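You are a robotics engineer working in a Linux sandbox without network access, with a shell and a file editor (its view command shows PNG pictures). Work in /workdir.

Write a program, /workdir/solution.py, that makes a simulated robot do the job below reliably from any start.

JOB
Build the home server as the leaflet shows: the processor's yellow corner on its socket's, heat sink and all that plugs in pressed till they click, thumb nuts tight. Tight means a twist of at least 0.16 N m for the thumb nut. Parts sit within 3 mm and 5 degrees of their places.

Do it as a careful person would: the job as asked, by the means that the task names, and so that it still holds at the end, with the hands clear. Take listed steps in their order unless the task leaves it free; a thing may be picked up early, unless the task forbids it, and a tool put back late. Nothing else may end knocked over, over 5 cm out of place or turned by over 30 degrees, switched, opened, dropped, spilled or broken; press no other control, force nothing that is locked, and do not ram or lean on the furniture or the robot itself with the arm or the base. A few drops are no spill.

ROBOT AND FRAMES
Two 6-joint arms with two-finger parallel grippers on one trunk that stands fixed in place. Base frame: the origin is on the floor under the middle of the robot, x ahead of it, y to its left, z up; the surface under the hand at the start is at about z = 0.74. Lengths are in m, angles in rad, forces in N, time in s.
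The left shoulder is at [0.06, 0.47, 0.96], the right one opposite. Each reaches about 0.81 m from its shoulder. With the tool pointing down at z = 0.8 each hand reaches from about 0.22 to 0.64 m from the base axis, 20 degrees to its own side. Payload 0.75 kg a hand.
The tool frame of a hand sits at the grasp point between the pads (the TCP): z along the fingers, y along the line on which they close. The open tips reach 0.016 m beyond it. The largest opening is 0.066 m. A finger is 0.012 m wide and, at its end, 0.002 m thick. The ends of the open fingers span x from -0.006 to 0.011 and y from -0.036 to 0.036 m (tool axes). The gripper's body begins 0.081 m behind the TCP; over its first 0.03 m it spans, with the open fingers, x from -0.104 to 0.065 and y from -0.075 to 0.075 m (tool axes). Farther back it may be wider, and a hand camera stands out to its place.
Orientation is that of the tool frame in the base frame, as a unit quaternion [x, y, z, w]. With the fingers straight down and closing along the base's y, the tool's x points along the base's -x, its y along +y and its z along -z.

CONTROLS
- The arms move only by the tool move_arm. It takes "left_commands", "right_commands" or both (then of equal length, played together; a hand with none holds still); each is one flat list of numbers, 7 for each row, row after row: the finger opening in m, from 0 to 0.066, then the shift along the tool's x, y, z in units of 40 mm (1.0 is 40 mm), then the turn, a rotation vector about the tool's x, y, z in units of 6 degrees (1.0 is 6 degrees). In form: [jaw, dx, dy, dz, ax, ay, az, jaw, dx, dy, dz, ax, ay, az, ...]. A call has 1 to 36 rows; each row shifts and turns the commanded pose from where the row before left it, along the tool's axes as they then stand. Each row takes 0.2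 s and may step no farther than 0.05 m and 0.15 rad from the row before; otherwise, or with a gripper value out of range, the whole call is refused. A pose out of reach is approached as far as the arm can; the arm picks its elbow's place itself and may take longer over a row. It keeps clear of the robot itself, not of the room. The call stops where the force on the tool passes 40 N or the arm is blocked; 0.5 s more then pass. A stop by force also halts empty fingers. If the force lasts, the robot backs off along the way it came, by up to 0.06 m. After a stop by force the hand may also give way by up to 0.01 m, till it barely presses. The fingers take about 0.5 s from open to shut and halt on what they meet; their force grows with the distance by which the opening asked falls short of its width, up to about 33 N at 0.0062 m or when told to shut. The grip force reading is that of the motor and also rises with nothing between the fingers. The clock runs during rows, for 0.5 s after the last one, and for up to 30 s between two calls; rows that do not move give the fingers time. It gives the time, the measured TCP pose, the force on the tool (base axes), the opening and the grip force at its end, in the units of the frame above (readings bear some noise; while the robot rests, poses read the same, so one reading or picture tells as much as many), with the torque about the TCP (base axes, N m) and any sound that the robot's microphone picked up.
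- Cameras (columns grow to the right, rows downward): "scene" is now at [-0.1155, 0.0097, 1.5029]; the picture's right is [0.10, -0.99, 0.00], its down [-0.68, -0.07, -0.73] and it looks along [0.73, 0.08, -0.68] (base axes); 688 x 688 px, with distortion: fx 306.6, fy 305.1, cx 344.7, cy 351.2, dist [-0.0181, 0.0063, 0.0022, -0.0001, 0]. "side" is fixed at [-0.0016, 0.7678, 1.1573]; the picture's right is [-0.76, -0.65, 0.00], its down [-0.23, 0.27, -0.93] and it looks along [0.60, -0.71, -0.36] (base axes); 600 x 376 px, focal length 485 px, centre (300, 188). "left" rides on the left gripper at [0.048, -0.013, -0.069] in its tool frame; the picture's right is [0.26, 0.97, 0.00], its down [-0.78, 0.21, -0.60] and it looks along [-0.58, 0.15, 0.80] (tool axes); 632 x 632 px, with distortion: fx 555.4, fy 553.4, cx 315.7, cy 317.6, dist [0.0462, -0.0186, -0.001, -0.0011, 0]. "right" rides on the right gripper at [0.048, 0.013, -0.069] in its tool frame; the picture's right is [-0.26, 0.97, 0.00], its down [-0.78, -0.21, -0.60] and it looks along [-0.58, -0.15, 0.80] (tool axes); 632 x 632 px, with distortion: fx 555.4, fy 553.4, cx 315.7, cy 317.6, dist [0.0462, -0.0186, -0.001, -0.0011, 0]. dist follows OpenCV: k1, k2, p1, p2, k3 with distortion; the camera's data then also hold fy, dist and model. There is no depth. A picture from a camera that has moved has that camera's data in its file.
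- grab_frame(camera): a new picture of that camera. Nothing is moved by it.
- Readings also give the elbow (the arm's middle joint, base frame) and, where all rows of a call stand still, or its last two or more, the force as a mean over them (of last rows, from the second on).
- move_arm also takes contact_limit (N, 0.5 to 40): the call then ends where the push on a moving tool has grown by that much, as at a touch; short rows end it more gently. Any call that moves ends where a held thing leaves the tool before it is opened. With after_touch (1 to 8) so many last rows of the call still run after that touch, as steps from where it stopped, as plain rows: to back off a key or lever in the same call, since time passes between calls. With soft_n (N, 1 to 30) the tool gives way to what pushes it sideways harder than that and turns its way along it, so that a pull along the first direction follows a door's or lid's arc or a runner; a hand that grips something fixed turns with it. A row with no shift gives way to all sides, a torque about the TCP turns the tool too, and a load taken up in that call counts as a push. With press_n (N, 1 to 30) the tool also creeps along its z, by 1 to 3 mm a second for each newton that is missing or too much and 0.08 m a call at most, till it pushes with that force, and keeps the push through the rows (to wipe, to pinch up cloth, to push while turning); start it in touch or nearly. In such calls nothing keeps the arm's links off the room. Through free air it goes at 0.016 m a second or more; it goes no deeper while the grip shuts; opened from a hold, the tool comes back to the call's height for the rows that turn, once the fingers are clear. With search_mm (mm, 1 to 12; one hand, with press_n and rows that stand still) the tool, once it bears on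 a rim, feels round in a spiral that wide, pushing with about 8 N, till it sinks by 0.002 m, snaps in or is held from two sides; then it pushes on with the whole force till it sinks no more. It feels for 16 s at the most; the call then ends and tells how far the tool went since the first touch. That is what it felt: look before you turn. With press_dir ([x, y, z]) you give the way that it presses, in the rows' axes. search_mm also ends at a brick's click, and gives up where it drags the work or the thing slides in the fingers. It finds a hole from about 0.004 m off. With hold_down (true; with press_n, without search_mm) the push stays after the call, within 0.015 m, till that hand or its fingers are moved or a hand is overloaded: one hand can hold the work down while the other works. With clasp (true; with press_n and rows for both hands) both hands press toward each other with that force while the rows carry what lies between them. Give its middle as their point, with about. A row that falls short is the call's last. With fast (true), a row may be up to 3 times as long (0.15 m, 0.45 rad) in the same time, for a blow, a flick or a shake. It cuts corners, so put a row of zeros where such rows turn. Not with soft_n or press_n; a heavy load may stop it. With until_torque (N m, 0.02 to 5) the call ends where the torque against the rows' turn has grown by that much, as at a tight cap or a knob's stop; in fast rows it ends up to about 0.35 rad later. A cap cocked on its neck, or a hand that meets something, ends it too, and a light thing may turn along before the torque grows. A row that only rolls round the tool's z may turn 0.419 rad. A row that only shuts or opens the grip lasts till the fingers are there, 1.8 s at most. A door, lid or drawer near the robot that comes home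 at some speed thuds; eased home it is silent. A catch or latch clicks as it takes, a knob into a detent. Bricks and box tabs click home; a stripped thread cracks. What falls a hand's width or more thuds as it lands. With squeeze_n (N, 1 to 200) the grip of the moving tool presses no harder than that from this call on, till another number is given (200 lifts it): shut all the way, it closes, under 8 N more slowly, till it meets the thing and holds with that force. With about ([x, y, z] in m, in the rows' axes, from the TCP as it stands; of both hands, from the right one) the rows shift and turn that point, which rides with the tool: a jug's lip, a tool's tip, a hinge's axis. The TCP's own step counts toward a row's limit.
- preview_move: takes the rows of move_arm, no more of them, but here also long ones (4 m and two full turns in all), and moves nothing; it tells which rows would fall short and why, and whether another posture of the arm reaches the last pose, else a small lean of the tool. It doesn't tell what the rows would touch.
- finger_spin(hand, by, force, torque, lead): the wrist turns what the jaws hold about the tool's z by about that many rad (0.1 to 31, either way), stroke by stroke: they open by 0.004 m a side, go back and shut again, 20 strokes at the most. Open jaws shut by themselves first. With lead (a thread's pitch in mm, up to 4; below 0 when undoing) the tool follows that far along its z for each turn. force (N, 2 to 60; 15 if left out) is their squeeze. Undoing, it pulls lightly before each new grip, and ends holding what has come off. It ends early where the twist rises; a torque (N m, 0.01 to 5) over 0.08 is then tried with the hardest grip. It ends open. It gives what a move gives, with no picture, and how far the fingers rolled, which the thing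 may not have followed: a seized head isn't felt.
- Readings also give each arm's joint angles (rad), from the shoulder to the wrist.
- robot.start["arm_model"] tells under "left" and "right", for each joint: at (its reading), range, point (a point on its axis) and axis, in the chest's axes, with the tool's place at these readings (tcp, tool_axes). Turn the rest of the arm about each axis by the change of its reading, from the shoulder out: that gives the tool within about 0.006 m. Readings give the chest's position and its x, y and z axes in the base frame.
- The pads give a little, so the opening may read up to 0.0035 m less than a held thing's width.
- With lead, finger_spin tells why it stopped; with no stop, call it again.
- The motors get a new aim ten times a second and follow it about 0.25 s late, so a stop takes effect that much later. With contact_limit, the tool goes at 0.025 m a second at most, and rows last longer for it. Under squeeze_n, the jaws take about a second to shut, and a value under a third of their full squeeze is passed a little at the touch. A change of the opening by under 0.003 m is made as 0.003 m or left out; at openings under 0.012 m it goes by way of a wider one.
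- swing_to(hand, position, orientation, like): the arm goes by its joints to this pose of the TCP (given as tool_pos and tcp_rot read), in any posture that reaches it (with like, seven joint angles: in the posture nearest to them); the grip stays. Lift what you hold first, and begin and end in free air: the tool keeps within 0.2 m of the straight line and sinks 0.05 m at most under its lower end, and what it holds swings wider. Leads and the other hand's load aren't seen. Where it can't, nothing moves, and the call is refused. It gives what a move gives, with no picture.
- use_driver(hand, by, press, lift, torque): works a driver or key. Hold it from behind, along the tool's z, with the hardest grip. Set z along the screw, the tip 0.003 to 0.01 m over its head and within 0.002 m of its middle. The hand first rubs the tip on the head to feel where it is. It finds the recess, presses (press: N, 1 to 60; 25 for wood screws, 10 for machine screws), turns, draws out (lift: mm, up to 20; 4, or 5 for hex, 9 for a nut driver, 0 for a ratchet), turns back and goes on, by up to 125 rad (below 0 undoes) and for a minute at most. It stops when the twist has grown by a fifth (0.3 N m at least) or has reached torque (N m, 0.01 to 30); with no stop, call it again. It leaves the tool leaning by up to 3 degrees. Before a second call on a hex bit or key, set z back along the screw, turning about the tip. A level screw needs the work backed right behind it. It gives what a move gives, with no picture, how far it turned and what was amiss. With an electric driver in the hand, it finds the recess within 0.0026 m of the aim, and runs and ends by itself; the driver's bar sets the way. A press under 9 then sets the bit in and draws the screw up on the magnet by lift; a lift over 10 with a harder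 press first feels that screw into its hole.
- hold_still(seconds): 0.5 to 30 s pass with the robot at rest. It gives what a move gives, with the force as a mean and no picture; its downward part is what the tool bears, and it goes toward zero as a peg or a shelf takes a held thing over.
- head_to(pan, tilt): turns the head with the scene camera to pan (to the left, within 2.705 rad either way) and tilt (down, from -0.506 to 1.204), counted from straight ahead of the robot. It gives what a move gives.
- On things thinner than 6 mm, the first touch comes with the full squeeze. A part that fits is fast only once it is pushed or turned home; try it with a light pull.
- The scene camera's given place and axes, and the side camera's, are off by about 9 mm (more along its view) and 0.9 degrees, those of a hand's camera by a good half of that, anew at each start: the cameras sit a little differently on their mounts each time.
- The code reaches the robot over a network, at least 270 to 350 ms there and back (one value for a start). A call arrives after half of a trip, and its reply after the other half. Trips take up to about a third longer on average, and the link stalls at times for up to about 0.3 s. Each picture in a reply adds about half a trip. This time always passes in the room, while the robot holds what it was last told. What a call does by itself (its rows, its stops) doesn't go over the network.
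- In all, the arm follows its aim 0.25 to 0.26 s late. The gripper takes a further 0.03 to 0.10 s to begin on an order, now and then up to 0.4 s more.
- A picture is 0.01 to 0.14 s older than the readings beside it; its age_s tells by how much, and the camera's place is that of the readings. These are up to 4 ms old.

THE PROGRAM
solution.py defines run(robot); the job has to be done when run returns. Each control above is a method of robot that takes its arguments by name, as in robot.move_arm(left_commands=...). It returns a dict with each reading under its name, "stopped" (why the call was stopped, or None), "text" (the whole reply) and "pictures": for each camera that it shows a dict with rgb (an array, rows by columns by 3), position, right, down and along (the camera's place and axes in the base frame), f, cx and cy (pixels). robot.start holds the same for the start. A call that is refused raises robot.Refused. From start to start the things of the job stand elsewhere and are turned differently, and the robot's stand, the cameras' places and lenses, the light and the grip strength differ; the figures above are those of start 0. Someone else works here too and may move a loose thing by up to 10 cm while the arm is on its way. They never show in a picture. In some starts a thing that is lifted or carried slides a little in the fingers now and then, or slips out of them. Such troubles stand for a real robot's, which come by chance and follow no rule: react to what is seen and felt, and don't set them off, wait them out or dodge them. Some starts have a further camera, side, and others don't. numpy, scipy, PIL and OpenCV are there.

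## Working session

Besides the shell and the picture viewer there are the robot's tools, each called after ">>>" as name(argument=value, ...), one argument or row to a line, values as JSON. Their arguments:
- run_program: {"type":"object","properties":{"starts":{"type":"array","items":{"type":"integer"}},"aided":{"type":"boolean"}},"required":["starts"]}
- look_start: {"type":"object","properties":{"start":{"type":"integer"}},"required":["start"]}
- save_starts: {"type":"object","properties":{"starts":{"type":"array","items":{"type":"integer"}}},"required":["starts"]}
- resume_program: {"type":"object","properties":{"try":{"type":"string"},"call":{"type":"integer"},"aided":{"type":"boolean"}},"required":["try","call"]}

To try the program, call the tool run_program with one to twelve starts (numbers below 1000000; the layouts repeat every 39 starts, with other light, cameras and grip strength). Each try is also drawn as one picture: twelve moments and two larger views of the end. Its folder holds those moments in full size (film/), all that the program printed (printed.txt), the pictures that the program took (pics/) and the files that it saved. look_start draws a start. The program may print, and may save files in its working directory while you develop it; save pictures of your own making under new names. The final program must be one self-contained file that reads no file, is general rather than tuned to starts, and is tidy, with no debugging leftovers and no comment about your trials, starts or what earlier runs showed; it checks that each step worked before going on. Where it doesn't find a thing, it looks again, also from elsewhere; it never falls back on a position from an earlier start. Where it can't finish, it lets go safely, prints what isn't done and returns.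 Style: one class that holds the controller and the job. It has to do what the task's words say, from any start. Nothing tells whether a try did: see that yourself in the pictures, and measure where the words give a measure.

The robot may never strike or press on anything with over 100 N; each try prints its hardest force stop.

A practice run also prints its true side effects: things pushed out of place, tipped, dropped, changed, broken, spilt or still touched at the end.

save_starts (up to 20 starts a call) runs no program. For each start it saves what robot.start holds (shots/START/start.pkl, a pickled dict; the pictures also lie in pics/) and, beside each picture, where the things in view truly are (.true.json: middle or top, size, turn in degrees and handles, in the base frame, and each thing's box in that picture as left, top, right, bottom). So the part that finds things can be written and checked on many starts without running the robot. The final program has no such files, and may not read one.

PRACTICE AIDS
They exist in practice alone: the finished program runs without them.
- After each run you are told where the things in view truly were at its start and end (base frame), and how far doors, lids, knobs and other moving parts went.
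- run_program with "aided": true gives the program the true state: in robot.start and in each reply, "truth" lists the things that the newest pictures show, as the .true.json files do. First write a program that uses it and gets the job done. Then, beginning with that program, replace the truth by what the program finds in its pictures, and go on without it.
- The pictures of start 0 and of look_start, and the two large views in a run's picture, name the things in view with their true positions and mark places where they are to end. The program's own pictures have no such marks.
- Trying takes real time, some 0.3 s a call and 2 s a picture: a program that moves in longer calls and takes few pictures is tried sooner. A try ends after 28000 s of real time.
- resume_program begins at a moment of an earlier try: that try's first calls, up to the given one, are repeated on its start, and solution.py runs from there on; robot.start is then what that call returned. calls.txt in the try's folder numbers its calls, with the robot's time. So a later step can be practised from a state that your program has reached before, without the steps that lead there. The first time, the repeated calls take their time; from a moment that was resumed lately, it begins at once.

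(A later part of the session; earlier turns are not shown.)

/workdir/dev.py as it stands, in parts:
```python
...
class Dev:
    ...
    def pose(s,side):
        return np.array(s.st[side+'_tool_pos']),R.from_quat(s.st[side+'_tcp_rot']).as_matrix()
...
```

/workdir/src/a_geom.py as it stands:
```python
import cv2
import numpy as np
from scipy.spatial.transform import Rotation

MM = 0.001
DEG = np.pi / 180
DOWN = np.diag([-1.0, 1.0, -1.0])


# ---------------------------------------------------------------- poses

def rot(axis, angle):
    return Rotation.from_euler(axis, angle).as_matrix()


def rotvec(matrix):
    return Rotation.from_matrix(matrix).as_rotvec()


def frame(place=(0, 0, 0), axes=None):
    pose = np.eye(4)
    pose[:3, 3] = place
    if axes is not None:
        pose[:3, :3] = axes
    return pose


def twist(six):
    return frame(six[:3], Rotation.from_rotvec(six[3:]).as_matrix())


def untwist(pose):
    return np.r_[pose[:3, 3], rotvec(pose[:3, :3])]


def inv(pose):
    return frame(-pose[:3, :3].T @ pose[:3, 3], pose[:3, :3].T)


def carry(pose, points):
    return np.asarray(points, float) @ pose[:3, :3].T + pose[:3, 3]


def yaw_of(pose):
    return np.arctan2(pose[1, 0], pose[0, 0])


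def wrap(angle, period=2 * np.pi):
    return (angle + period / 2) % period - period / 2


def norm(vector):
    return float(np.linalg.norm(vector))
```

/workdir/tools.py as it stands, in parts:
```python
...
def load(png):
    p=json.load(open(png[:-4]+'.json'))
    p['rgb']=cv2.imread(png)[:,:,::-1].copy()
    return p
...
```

```bash
cd /workdir && cat > src/b_arm.py <<'EOF'
# ---------------------------------------------------------------- the arms' geometry

JOINTS = [0, 1, 3, 4, 5, 6]


def chain_of(model, chest):
    """An arm's six axes and its tool in the base frame, at the joint angles "at"."""
    return {"at": np.array(model["at"])[JOINTS], "range": np.array(model["range"])[JOINTS],
            "point": np.array(model["point"])[JOINTS] + chest,
            "axis": np.array([np.array(model["axis"][j]) / norm(model["axis"][j]) for j in JOINTS]),
            "tool": frame(np.array(model["tcp"]) + chest,
                          Rotation.from_matrix(np.array(model["tool_axes"]).T).as_matrix())}


def forward(chain, angles):
    """The tool's pose, and its rates (shift, turn; base axes) with each joint."""
    turns = Rotation.from_rotvec(chain["axis"] * (angles - chain["at"])[:, None]).as_matrix()
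    link, axes, points = np.eye(4), np.zeros((6, 3)), np.zeros((6, 3))
    for j, turn in enumerate(turns):
        axes[j], points[j] = link[:3, :3] @ chain["axis"][j], link[:3, :3] @ chain["point"][j] + link[:3, 3]
        link = link @ frame(chain["point"][j] - turn @ chain["point"][j], turn)
    tool = link @ chain["tool"]
    return tool, np.r_[np.cross(axes, tool[:3, 3] - points).T, axes.T]


def apart(goal, pose):
    """The shift and turn (base axes) that lead from pose to goal."""
    return np.r_[goal[:3, 3] - pose[:3, 3], rotvec(goal[:3, :3] @ pose[:3, :3].T)]


def inverse(chain, goal, angles):
    """Joint angles near the given ones that put the tool at goal, and by how much they miss (m)."""
    scale = np.array([1, 1, 1, 0.2, 0.2, 0.2])
    angles = np.array(angles, float)
    for _ in range(40):
        tool, rates = forward(chain, angles)
        miss, rates = apart(goal, tool) * scale, rates * scale[:, None]
        if norm(miss) < 2e-6:
            break
        step = np.linalg.solve(rates.T @ rates + (1e-6 + 0.02 * norm(miss)) * np.eye(6), rates.T @ miss)
        angles = np.clip(angles + step * min(1, 0.5 / np.abs(step).max()), *chain["range"].T)
    return angles, norm(miss)
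EOF
cat >> m2.py <<'EOF'
exec(open('/workdir/src/b_arm.py').read())
np.set_printoptions(suppress=True,linewidth=200,precision=2)
def reading(st,side): return frame(st[side+'_tool_pos'],Rotation.from_quat(st[side+'_tcp_rot']).as_matrix())
EOF
python3 -c "
from m2 import *
st=pickle.load(open('shots/35/start.pkl','rb'))
ch=chain_of(st['arm_model']['left'],np.array([0,0,0.96]))
log=pickle.load(open(glob.glob('runs/007*/log.pkl')[0],'rb'))
A=[]
for e in log:
    if len(e)<4: continue
    r=e[2]; q=np.array(r['left_joint angles'])[JOINTS]; p,Rm=e[3]['left']
    qc,_=inverse(ch,frame(p,Rm),q)
    T,J=forward(ch,q)
    tau=J.T@np.r_[r['left_force'],r['left_moment']]
    A.append(np.r_[qc,q,tau,apart(reading(r,'left'),T)*1000])
A=np.array(A)
print(A[::6,18:]); print(A[5,:6])
for a in A[2:]: print((a[:6]-A[2,:6])*1000,(a[6:12]-A[2,:6])*1000,(a[6:12]-a[:6])*1000,a[12:18])
" | sed 's/  */ /g' | cut -c1-200 | head -100
```

```text
[[ 0.4 -0.55 0.49 -0.41 -1.13 -2.1 ]
 [-0.02 -0.37 0. 0.07 0.94 0.37]
 [ 0.1 0.41 0.25 0.07 0.88 -0.3 ]
 [ 0.33 -0.01 0.29 -1.3 -0.81 0.11]
 [ 0.1 -0.08 0.08 -0.01 -0.81 -0.09]
 [-0.32 -0.29 0.08 0.47 -0.15 -0.4 ]
 [ 0.35 0.08 -0.27 -0.77 -1.87 -1.21]
 [-0.48 -0.09 0.53 -1.77 -1.11 -1.65]
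 [-0.23 -0.12 0.55 -0.73 -0.91 -2.22]
 [-0.32 0.3 -0.53 1.52 0.61 -0.19]
 [-0.2 -0.03 -0.03 0.17 -0.53 -1.34]
 [ 0.18 0.44 -0.96 2.8 1.02 1.5 ]
 [ 0.3 0.18 -0.02 0.34 -0.22 1.16]]
[ 1.04 0.69 1.03 -0.15 1.33 1.06]
[0. 0. 0. 0. 0. 0.] [ 2.06 5.52 -12.22 -11.59 9.91 -4.34] [ 2.06 5.52 -12.22 -11.59 9.91 -4.34] [ 0.36 -1.62 -1.25 0.02 -0.31 -0.13]
[-1.62 2.18 -3.92 0.21 1.48 -1.9 ] [ 2.06 7.52 -5.22 -11.59 4.91 -2.34] [ 3.68 5.34 -1.29 -11.79 3.44 -0.44] [ 0.31 -1.19 -0.43 0.08 0.26 -0.07]
[-3.23 4.38 -7.88 0.41 2.97 -3.81] [ 0.06 9.52 -5.22 -13.59 4.91 -2.34] [ 3.3 5.14 2.66 -14. 1.95 1.46] [-0.15 0.33 2.39 0.19 1.96 0.02]
[ -4.85 6.59 -11.86 0.62 4.47 -5.71] [ 0.06 10.52 -7.22 -13.59 6.91 -2.34] [ 4.91 3.93 4.64 -14.2 2.44 3.37] [-0.52 1.71 4.16 0.15 2.93 -0.01]
[ -6.46 8.82 -15.87 0.82 5.99 -7.61] [ -1.94 12.52 -12.22 -13.59 9.91 -2.34] [ 4.52 3.7 3.65 -14.41 3.92 5.27] [-0.3 1.61 4.18 0.26 2.98 0.09]
[ -8.06 11.06 -19.91 1.03 7.52 -9.5 ] [ -2.94 14.52 -15.22 -13.59 9.91 -2.34] [ 5.13 3.46 4.69 -14.61 2.39 7.16] [-0.23 1.23 3.88 0.26 2.91 0.09]
[ -6.46 8.82 -15.87 0.82 5.99 -7.61] [ -2.94 16.52 -15.22 -13.59 9.91 -2.34] [ 3.52 7.7 0.65 -14.41 3.92 5.27] [0.3 0.42 1.83 0.31 1.47 0.09]
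[ -4.85 6.59 -11.86 0.62 4.47 -5.71] [ -2.94 16.52 -15.22 -13.59 9.91 -2.34] [ 1.91 9.93 -3.36 -14.2 5.44 3.37] [-0.36 -0.96 -0.25 -0.1 0.3 0.04]
[-3.23 4.38 -7.88 0.41 2.97 -3.81] [ -2.94 16.52 -15.22 -13.59 7.91 -2.34] [ 0.3 12.14 -7.34 -14. 4.95 1.46] [-0.16 -1.28 -1.95 -0.14 -1.07 0.05]
[-1.62 2.18 -3.92 0.21 1.48 -1.9 ] [ -2.94 16.52 -14.22 -13.59 7.91 -2.34] [ -1.32 14.34 -10.29 -13.79 6.44 -0.44] [ 0.07 -1.56 -2.49 -0.14 -1.49 -0.03]
[-0. 0. -0. 0. 0. -0.] [ -2.94 16.52 -14.22 -13.59 7.91 -2.34] [ -2.94 16.52 -14.22 -13.59 7.91 -2.34] [ 0.04 -1.6 -2.48 -0.17 -1.46 -0.06]
[ 1.62 -2.17 3.9 -0.21 -1.46 1.91] [ -2.94 16.52 -5.22 -13.59 4.91 -2.34] [ -4.56 18.69 -9.11 -13.38 6.38 -4.25] [ 0.31 -1.04 -2.54 -0.12 -1.74 -0.11]
[ 3.25 -4.32 7.77 -0.41 -2.91 3.81] [ -1.94 16.52 3.78 -13.59 0.91 1.66] [ -5.18 20.85 -3.98 -13.18 3.82 -2.15] [-0.26 -0.91 -3.21 -0.32 -2.43 -0.13]
[ 4.87 -6.47 11.61 -0.61 -4.34 5.72] [ 0.06 14.52 3.78 -13.59 0.91 1.66] [ -4.81 20.99 -7.82 -12.97 5.25 -4.06] [-0.27 -1.22 -3.3 -0.3 -2.36 -0.09]
[ 6.51 -8.59 15.42 -0.82 -5.76 7.63] [ 2.06 14.52 8.78 -13.59 -0.09 4.66] [ -4.44 23.12 -6.64 -12.77 5.67 -2.97] [ 0.32 -1.58 -3.86 -0.14 -2.64 -0.1 ]
[ 8.14 -10.71 19.21 -1.02 -7.16 9.54] [ 4.06 14.52 10.78 -13.59 -0.09 6.66] [ -4.08 25.23 -8.43 -12.56 7.08 -2.88] [-0.2 -0.99 -3.84 -0.3 -2.92 -0.11]
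[ 6.51 -8.59 15.42 -0.82 -5.76 7.63] [ 4.06 14.52 10.78 -13.59 -0.09 6.66] [ -2.44 23.12 -4.64 -12.77 5.67 -0.97] [ 0.48 -0.36 -2.25 0.04 -1.82 -0.09]
[ 4.87 -6.47 11.61 -0.61 -4.34 5.72] [ 4.06 12.52 10.78 -13.59 -2.09 6.66] [ -0.81 18.99 -0.82 -12.97 2.25 0.94] [-0.04 0.62 -0.46 -0. -0.71 -0.03]
[ 3.25 -4.32 7.77 -0.41 -2.91 3.81] [ 4.06 12.52 10.78 -13.59 -0.09 6.66] [ 0.82 16.85 3.02 -13.18 2.82 2.85] [ 0.03 1.35 1.26 0.17 0.42 -0.01]
[ 1.62 -2.17 3.9 -0.21 -1.46 1.91] [ 4.06 12.52 10.78 -13.59 -0.09 6.66] [ 2.44 14.69 6.89 -13.38 1.38 4.75] [-0. 1.25 2.15 0.22 1.29 0.03]
[-0. -0. 0. -0. -0. 0.] [ 4.06 12.52 8.78 -13.59 -0.09 6.66] [ 4.06 12.52 8.78 -13.59 -0.09 6.66] [-0.25 1.95 2.48 0.2 1.26 0.08]
[-0.95 -3.7 6.64 -0.03 -3.05 -0.49] [ 4.06 12.52 8.78 -13.59 -0.09 6.66] [ 5.02 16.22 2.15 -13.55 2.97 7.15] [ 0.46 1.06 0.34 0.3 -0.21 0.13]
[-1.91 -7.36 13.22 -0.07 -6.08 -0.99] [ 2.06 12.52 8.78 -13.59 -0.09 6.66] [ 3.97 19.89 -4.44 -13.52 5.99 7.65] [ 0.44 -0.13 -1.79 0.16 -1.47 0.15]
[ -2.87 -11.01 19.75 -0.1 -9.07 -1.5 ] [ 2.06 12.52 15.78 -13.59 -6.09 6.66] [ 4.93 23.53 -3.97 -13.49 2.99 8.16] [ 1.1 -0.83 -3.52 0.3 -2.72 0.19]
[ -3.83 -14.63 26.24 -0.13 -12.05 -2.01] [ 0.06 10.52 20.78 -13.59 -7.09 4.66] [ 3.89 25.16 -5.45 -13.45 4.96 6.67] [ 0.74 -0.63 -4.09 0.07 -3.31 0.14]
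[ -4.8 -18.23 32.67 -0.16 -14.99 -2.53] [ 0.06 10.52 24.78 -13.59 -9.09 4.66] [ 4.86 28.75 -7.89 -13.42 5.91 7.19] [ 0.57 -0.34 -3.8 -0. -3.18 0.09]
[ -3.83 -14.63 26.24 -0.13 -12.05 -2.01] [ 0.06 10.52 27.78 -13.59 -11.09 4.66] [ 3.89 25.16 1.55 -13.45 0.96 6.67] [ 0.62 1.09 -1.13 0.26 -1.6 0.15]
[ -2.87 -11.01 19.75 -0.1 -9.07 -1.5 ] [ -1.94 9.52 24.78 -13.59 -7.09 4.66] [ 0.93 20.53 5.03 -13.49 1.99 6.16] [-0.2 2.43 2.48 0.2 0.99 0.12]
[-1.91 -7.37 13.22 -0.07 -6.08 -0.99] [ -1.94 9.52 24.78 -13.59 -7.09 4.66] [ -0.03 16.89 11.56 -13.52 -1.01 5.65] [-0.27 2.37 1.95 0.15 0.51 0.08]
[-0.95 -3.7 6.64 -0.03 -3.05 -0.49] [ -1.94 9.52 15.78 -13.59 -2.09 4.66] [ -0.98 13.22 9.15 -13.55 0.97 5.15] [0.21 1.56 2.73 0.34 1.65 0.03]
[-0. -0. 0. -0. -0. 0.] [ -1.94 9.52 10.78 -13.59 0.91 4.66] [ -1.94 9.52 10.78 -13.59 0.91 4.66] [-0.51 1.22 2.71 0.07 1.82 0.08]
[ 0.95 3.72 -6.69 0.03 3.08 0.48] [ -1.94 9.52 3.78 -13.59 2.91 4.66] [ -2.89 5.8 10.47 -13.62 -0.16 4.17] [-0.08 1.79 3.59 0.3 2.35 0.06]
[ 1.9 7.47 -13.43 0.07 6.18 0.96] [ -1.94 10.52 -8.22 -13.59 7.91 4.66] [ -3.83 3.06 5.22 -13.65 1.73 3.7 ] [-0.89 0.92 3.87 -0. 3.04 0.04]
[ 2.84 11.24 -20.24 0.1 9.32 1.43] [ 0.06 12.52 -10.22 -13.59 9.91 4.66] [ -2.78 1.28 10.02 -13.68 0.6 3.23] [-1.13 0.76 3.09 -0.16 2.46 -0.02]
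[ 3.78 15.04 -27.09 0.13 12.48 1.89] [ 0.06 17.52 -19.22 -13.59 13.91 4.66] [ -3.72 2.48 7.88 -13.72 1.43 2.77] [-1.23 1.6 4.12 -0.15 2.98 0.03]
[ 4.72 18.87 -34.01 0.16 15.68 2.35] [ 0.06 21.52 -24.22 -13.59 14.91 4.66] [ -4.65 2.65 9.8 -13.75 -0.76 2.31] [-0.91 2.03 4.41 -0.04 3.04 -0.06]
[ 3.78 15.04 -27.09 0.13 12.48 1.89] [ 0.06 21.52 -26.22 -13.59 16.91 4.66] [ -3.72 6.48 0.88 -13.72 4.43 2.77] [ 0.18 -0.42 0.46 0.1 0.67 -0.01]
[ 2.84 11.24 -20.24 0.1 9.32 1.43] [ 0.06 21.52 -26.22 -13.59 14.91 4.66] [ -2.78 10.28 -5.98 -13.68 5.6 3.23] [ 0.28 -1.62 -2.25 -0.07 -1.22 0.03]
[ 1.9 7.47 -13.43 0.07 6.18 0.96] [ 0.06 21.52 -20.22 -13.59 11.91 4.66] [ -1.83 14.06 -6.78 -13.65 5.73 3.7 ] [ 0.89 -1.61 -2.52 0.1 -1.45 0.02]
[ 0.95 3.72 -6.69 0.03 3.08 0.48] [ 0.06 21.52 -17.22 -13.59 7.91 4.66] [ -0.89 17.8 -10.53 -13.62 4.84 4.17] [ 0.43 -1.13 -2.52 -0.03 -1.72 0. ]
[ 0. -0. -0. -0. 0. 0.] [ 0.06 21.52 -10.22 -13.59 6.91 4.66] [ 0.06 21.52 -10.22 -13.59 6.91 4.66] [ 0.38 -0.75 -2.83 0.02 -2.14 0.1 ]
[ 0. -0.69 -2.14 0.11 2.79 -0.45] [ 0.06 21.52 -10.22 -13.59 6.91 4.66] [ 0.06 22.21 -8.08 -13.69 4.12 5.11] [ 0.01 -0.86 -2.83 -0.14 -2.2 0.06]
[ 0. -1.36 -4.3 0.22 5.6 -0.9 ] [ 0.06 19.52 -8.22 -13.59 7.91 4.66] [ 0.06 20.89 -3.92 -13.8 2.32 5.55] [ 0.31 0.24 -1.94 0.02 -1.95 0.06]
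[ 0. -2.03 -6.48 0.32 8.41 -1.35] [ 0.06 19.52 -8.22 -13.59 7.91 4.66] [ 0.06 21.55 -1.74 -13.91 -0.49 6. ] [-0.33 -0.22 -2.21 -0.22 -1.97 0.07]
[ 0. -2.69 -8.67 0.43 11.22 -1.8 ] [ 0.06 19.52 -8.22 -13.59 9.91 4.66] [ 0.06 22.21 0.46 -14.01 -1.31 6.45] [ 0.12 -0.27 -2.73 -0.07 -2.44 0.09]
[ 0. -3.33 -10.89 0.53 14.05 -2.25] [ 0.06 19.52 -8.22 -13.59 14.91 4.66] [ 0.06 22.85 2.67 -14.12 0.86 6.9 ] [ 0.21 1.26 -0.25 0.1 -0.93 0.07]
[ 0. -2.69 -8.67 0.43 11.23 -1.8 ] [ 0.06 19.52 -8.22 -13.59 14.91 4.66] [ 0.06 22.21 0.46 -14.01 3.69 6.45] [0.07 1.4 0.81 0.18 0.01 0.1 ]
[ 0. -2.03 -6.48 0.32 8.41 -1.35] [ 0.06 17.52 -8.22 -13.59 13.91 4.66] [ 0.06 19.55 -1.74 -13.91 5.51 6. ] [ 0.16 -0.21 -2.16 -0.03 -1.8 0.1 ]
[ 0. -1.36 -4.3 0.22 5.6 -0.9 ] [ 0.06 17.52 -8.22 -13.59 11.91 4.66] [ 0.06 18.89 -3.92 -13.8 6.32 5.55] [ 0.56 0.35 -1.4 0.13 -1.38 0.05]
[ 0. -0.69 -2.14 0.11 2.79 -0.45] [ 0.06 17.52 -7.22 -13.59 6.91 2.66] [ 0.06 18.21 -5.08 -13.69 4.12 3.11] [ 0.6 -1.54 -3.26 -0.04 -2.15 -0.01]
[-0. -0. 0. -0. -0. 0.] [ 0.06 17.52 -5.22 -13.59 6.91 2.66] [ 0.06 17.52 -5.22 -13.59 6.91 2.66] [ 0.09 -1.18 -3.21 -0.18 -2.29 0.04]
[-0. 0.7 2.12 -0.11 -2.79 0.45] [ 0.06 17.52 -5.22 -13.59 2.91 2.66] [ 0.06 16.83 -7.34 -13.48 5.7 2.21] [ 0.36 -0.99 -2.46 -0.05 -1.69 -0.02]
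[-0. 1.41 4.23 -0.22 -5.57 0.89] [ 0.06 16.52 -0.22 -13.59 -2.09 2.66] [ 0.06 15.12 -4.44 -13.37 3.48 1.76] [ 0.17 -0.85 -2.66 -0.08 -1.94 -0.01]
[-0. 2.13 6.31 -0.33 -8.34 1.34] [ 0.06 16.52 1.78 -13.59 -2.09 2.66] [ 0.06 14.4 -4.53 -13.25 6.25 1.32] [ 0.14 -0.54 -1.33 -0.02 -0.87 -0.03]
[ -0. 2.86 8.38 -0.44 -11.1 1.79] [ 0.06 16.52 1.78 -13.59 -6.09 2.66] [ 0.06 13.67 -6.59 -13.14 5.02 0.87] [ 0.43 -1.3 -2.59 -0.04 -1.64 -0.04]
[ -0. 3.6 10.43 -0.56 -13.86 2.23] [ 0.06 16.52 6.78 -13.59 -9.09 2.66] [ 0.06 12.92 -3.64 -13.03 4.78 0.43] [-0.05 -1.73 -2.72 -0.21 -1.55 -0.05]
[ -0. 2.86 8.38 -0.44 -11.1 1.79] [ 0.06 16.52 6.78 -13.59 -9.09 4.66] [ 0.06 13.67 -1.59 -13.14 2.02 2.87] [ 0.29 -0.75 -2.02 -0.05 -1.46 -0.02]
[-0. 2.13 6.31 -0.33 -8.34 1.34] [ 0.06 16.52 6.78 -13.59 -9.09 4.66] [ 0.06 14.4 0.47 -13.25 -0.75 3.32] [-0.16 -0.1 -1.14 -0.11 -1.07 -0. ]
[-0. 1.41 4.23 -0.22 -5.57 0.89] [ 0.06 16.52 6.78 -13.59 -7.09 4.66] [ 0.06 15.12 2.56 -13.37 -1.52 3.76] [ 0.5 0.23 -0.95 0.13 -1.07 -0.02]
[-0. 0.7 2.12 -0.11 -2.79 0.45] [ 0.06 16.52 8.78 -13.59 -4.09 4.66] [ 0.06 15.83 6.66 -13.48 -1.3 4.21] [ 0.49 0.98 0.59 0.24 -0.01 -0.03]
[-0. -0. 0. -0. -0. 0.] [ 0.06 16.52 5.78 -13.59 0.91 4.66] [ 0.06 16.52 5.78 -13.59 0.91 4.66] [0.31 1.76 2. 0.29 0.92 0.03]
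[ -0.17 78.48 -114.99 1.31 36.06 -5.91] [ 0.06 87.52 -116.22 -13.59 41.91 -5.34] [ 0.24 9.04 -1.22 -14.9 5.86 0.57] [ 0.28 -0.23 0.86 0.14 1.01 0.03]
[ 30.91 -126.91 197.89 -5.74 -65.36 42.7 ] [ 30.06 -109.48 191.78 -18.59 -61.09 44.66] [ -0.85 17.43 -6.1 -12.85 4.27 1.96] [ 0.23 -0.37 -2.06 -0.05 -1.49 -0.02]
[-23.85 -36.04 61.74 1.03 -29. -19.95] [-23.94 -31.48 68.78 -13.59 -26.09 -16.34] [ -0.09 4.56 7.05 -14.62 2.91 3.61] [-0.74 0.69 2.38 -0.17 1.77 -0.03]
[-60.61 -2.39 34.61 4.14 -40.9 -56.07] [-60.94 3.52 34.78 -9.59 -35.09 -54.34] [ -0.33 5.91 0.17 -13.72 5.81 1.73] [-0.39 0.73 2.21 -0.03 1.71 -0.02]
[ -7.62 181.15 -348.01 4.85 163.8 -33.18] [ -8.94 192.52 -357.22 -9.59 175.91 -37.34] [ -1.31 11.37 -9.21 -14.43 12.12 -4.16] [-0.66 2.05 4.08 0.02 3.55 -0.02]
[ 11.42 -113.47 197.66 -4.84 -81.41 25.22] [ 9.06 -90.48 190.78 -18.59 -77.09 25.66] [ -2.36 23. -6.87 -13.75 4.32 0.44] [ 0.54 -0.69 -3.3 0.03 -2.41 -0.06]
[ 23.97 -1.82 32.01 -3.24 -26.16 28.98] [ 23.06 3.52 31.78 -18.59 -19.09 29.66] [ -0.91 5.34 -0.23 -15.34 7.08 0.68] [-0.86 1.28 3.93 -0.02 2.84 -0.04]
[ 27.84 -83.07 138.26 -4.71 -50.25 36.98] [ 26.06 -58.48 130.78 -18.59 -44.09 39.66] [ -1.78 24.59 -7.48 -13.88 6.17 2.68] [ 0.44 0.35 -0.19 0.19 -0.4 -0.05]
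[ -4.5 37.79 -98.35 2.41 59.16 -13.97] [ -2.94 44.52 -101.22 -13.59 65.91 -9.34] [ 1.56 6.73 -2.87 -16. 6.75 4.63] [-0.5 1.68 4.14 0.08 3.07 0.11]
[-56.74 24.14 -52.66 6.14 19.73 -61.5 ] [-56.94 45.52 -69.22 -9.59 28.91 -54.34] [ -0.19 21.38 -16.56 -15.72 9.19 7.16] [ 0.49 -0.55 -2.43 -0.01 -1.95 0.09]
[-11.73 55.78 -79.01 1.86 21.19 -15.44] [ -9.94 63.52 -83.22 -9.59 28.91 -19.34] [ 1.79 7.75 -4.2 -11.45 7.72 -3.9 ] [-0.51 1.69 4.17 0.15 3.11 -0.11]
[-22.75 26.62 -36.53 2.36 6.36 -24.44] [-18.94 63.52 -55.22 -9.59 16.91 -19.34] [ 3.81 36.9 -18.68 -11.94 10.55 5.1 ] [ 0.85 -0.21 -3.81 0.18 -3.42 0.1 ]
```

```bash
cd /workdir; ls; ls runs src; wc -l *.py src/*.py; cat src/a_geom.py src/b_arm.py
```

```text
Ts4.pkl
__pycache__
ch.pkl
dev.py
m1.py
m2.py
m3.py
m4.py
m5.py
pics
runs
shots
solution.py
src
start0
tools.py
tr.pkl
v
runs:
003_start0
004_start35
005_start35
006_start35
007_start35

src:
a_geom.py
b_arm.py
c_vision.py
   68 dev.py
   25 m1.py
   58 m2.py
   37 m3.py
   39 m4.py
   28 m5.py
   28 solution.py
   57 tools.py
   53 src/a_geom.py
   42 src/b_arm.py
  258 src/c_vision.py
  693 total
import cv2
import numpy as np
from scipy.spatial.transform import Rotation

MM = 0.001
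DEG = np.pi / 180
DOWN = np.diag([-1.0, 1.0, -1.0])


# ---------------------------------------------------------------- poses

def rot(axis, angle):
    return Rotation.from_euler(axis, angle).as_matrix()


def rotvec(matrix):
    return Rotation.from_matrix(matrix).as_rotvec()


def frame(place=(0, 0, 0), axes=None):
    pose = np.eye(4)
    pose[:3, 3] = place
    if axes is not None:
        pose[:3, :3] = axes
    return pose


def twist(six):
    return frame(six[:3], Rotation.from_rotvec(six[3:]).as_matrix())


def untwist(pose):
    return np.r_[pose[:3, 3], rotvec(pose[:3, :3])]


def inv(pose):
    return frame(-pose[:3, :3].T @ pose[:3, 3], pose[:3, :3].T)


def carry(pose, points):
    return np.asarray(points, float) @ pose[:3, :3].T + pose[:3, 3]


def yaw_of(pose):
    return np.arctan2(pose[1, 0], pose[0, 0])


def wrap(angle, period=2 * np.pi):
    return (angle + period / 2) % period - period / 2


def norm(vector):
    return float(np.linalg.norm(vector))
# ---------------------------------------------------------------- the arms' geometry

JOINTS = [0, 1, 3, 4, 5, 6]


def chain_of(model, chest):
    """An arm's six axes and its tool in the base frame, at the joint angles "at"."""
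    return {"at": np.array(model["at"])[JOINTS], "range": np.array(model["range"])[JOINTS],
            "point": np.array(model["point"])[JOINTS] + chest,
            "axis": np.array([np.array(model["axis"][j]) / norm(model["axis"][j]) for j in JOINTS]),
            "tool": frame(np.array(model["tcp"]) + chest,
                          Rotation.from_matrix(np.array(model["tool_axes"]).T).as_matrix())}


def forward(chain, angles):
    """The tool's pose, and its rates (shift, turn; base axes) with each joint."""
    turns = Rotation.from_rotvec(chain["axis"] * (angles - chain["at"])[:, None]).as_matrix()
    link, axes, points = np.eye(4), np.zeros((6, 3)), np.zeros((6, 3))
    for j, turn in enumerate(turns):
        axes[j], points[j] = link[:3, :3] @ chain["axis"][j], link[:3, :3] @ chain["point"][j] + link[:3, 3]
        link = link @ frame(chain["point"][j] - turn @ chain["point"][j], turn)
    tool = link @ chain["tool"]
    return tool, np.r_[np.cross(axes, tool[:3, 3] - points).T, axes.T]


def apart(goal, pose):
    """The shift and turn (base axes) that lead from pose to goal."""
    return np.r_[goal[:3, 3] - pose[:3, 3], rotvec(goal[:3, :3] @ pose[:3, :3].T)]


def inverse(chain, goal, angles):
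    """Joint angles near the given ones that put the tool at goal, and by how much they miss (m)."""
    scale = np.array([1, 1, 1, 0.2, 0.2, 0.2])
    angles = np.array(angles, float)
    for _ in range(40):
        tool, rates = forward(chain, angles)
        miss, rates = apart(goal, tool) * scale, rates * scale[:, None]
        if norm(miss) < 2e-6:
            break
        step = np.linalg.solve(rates.T @ rates + (1e-6 + 0.02 * norm(miss)) * np.eye(6), rates.T @ miss)
        angles = np.clip(angles + step * min(1, 0.5 / np.abs(step).max()), *chain["range"].T)
    return angles, norm(miss)
```

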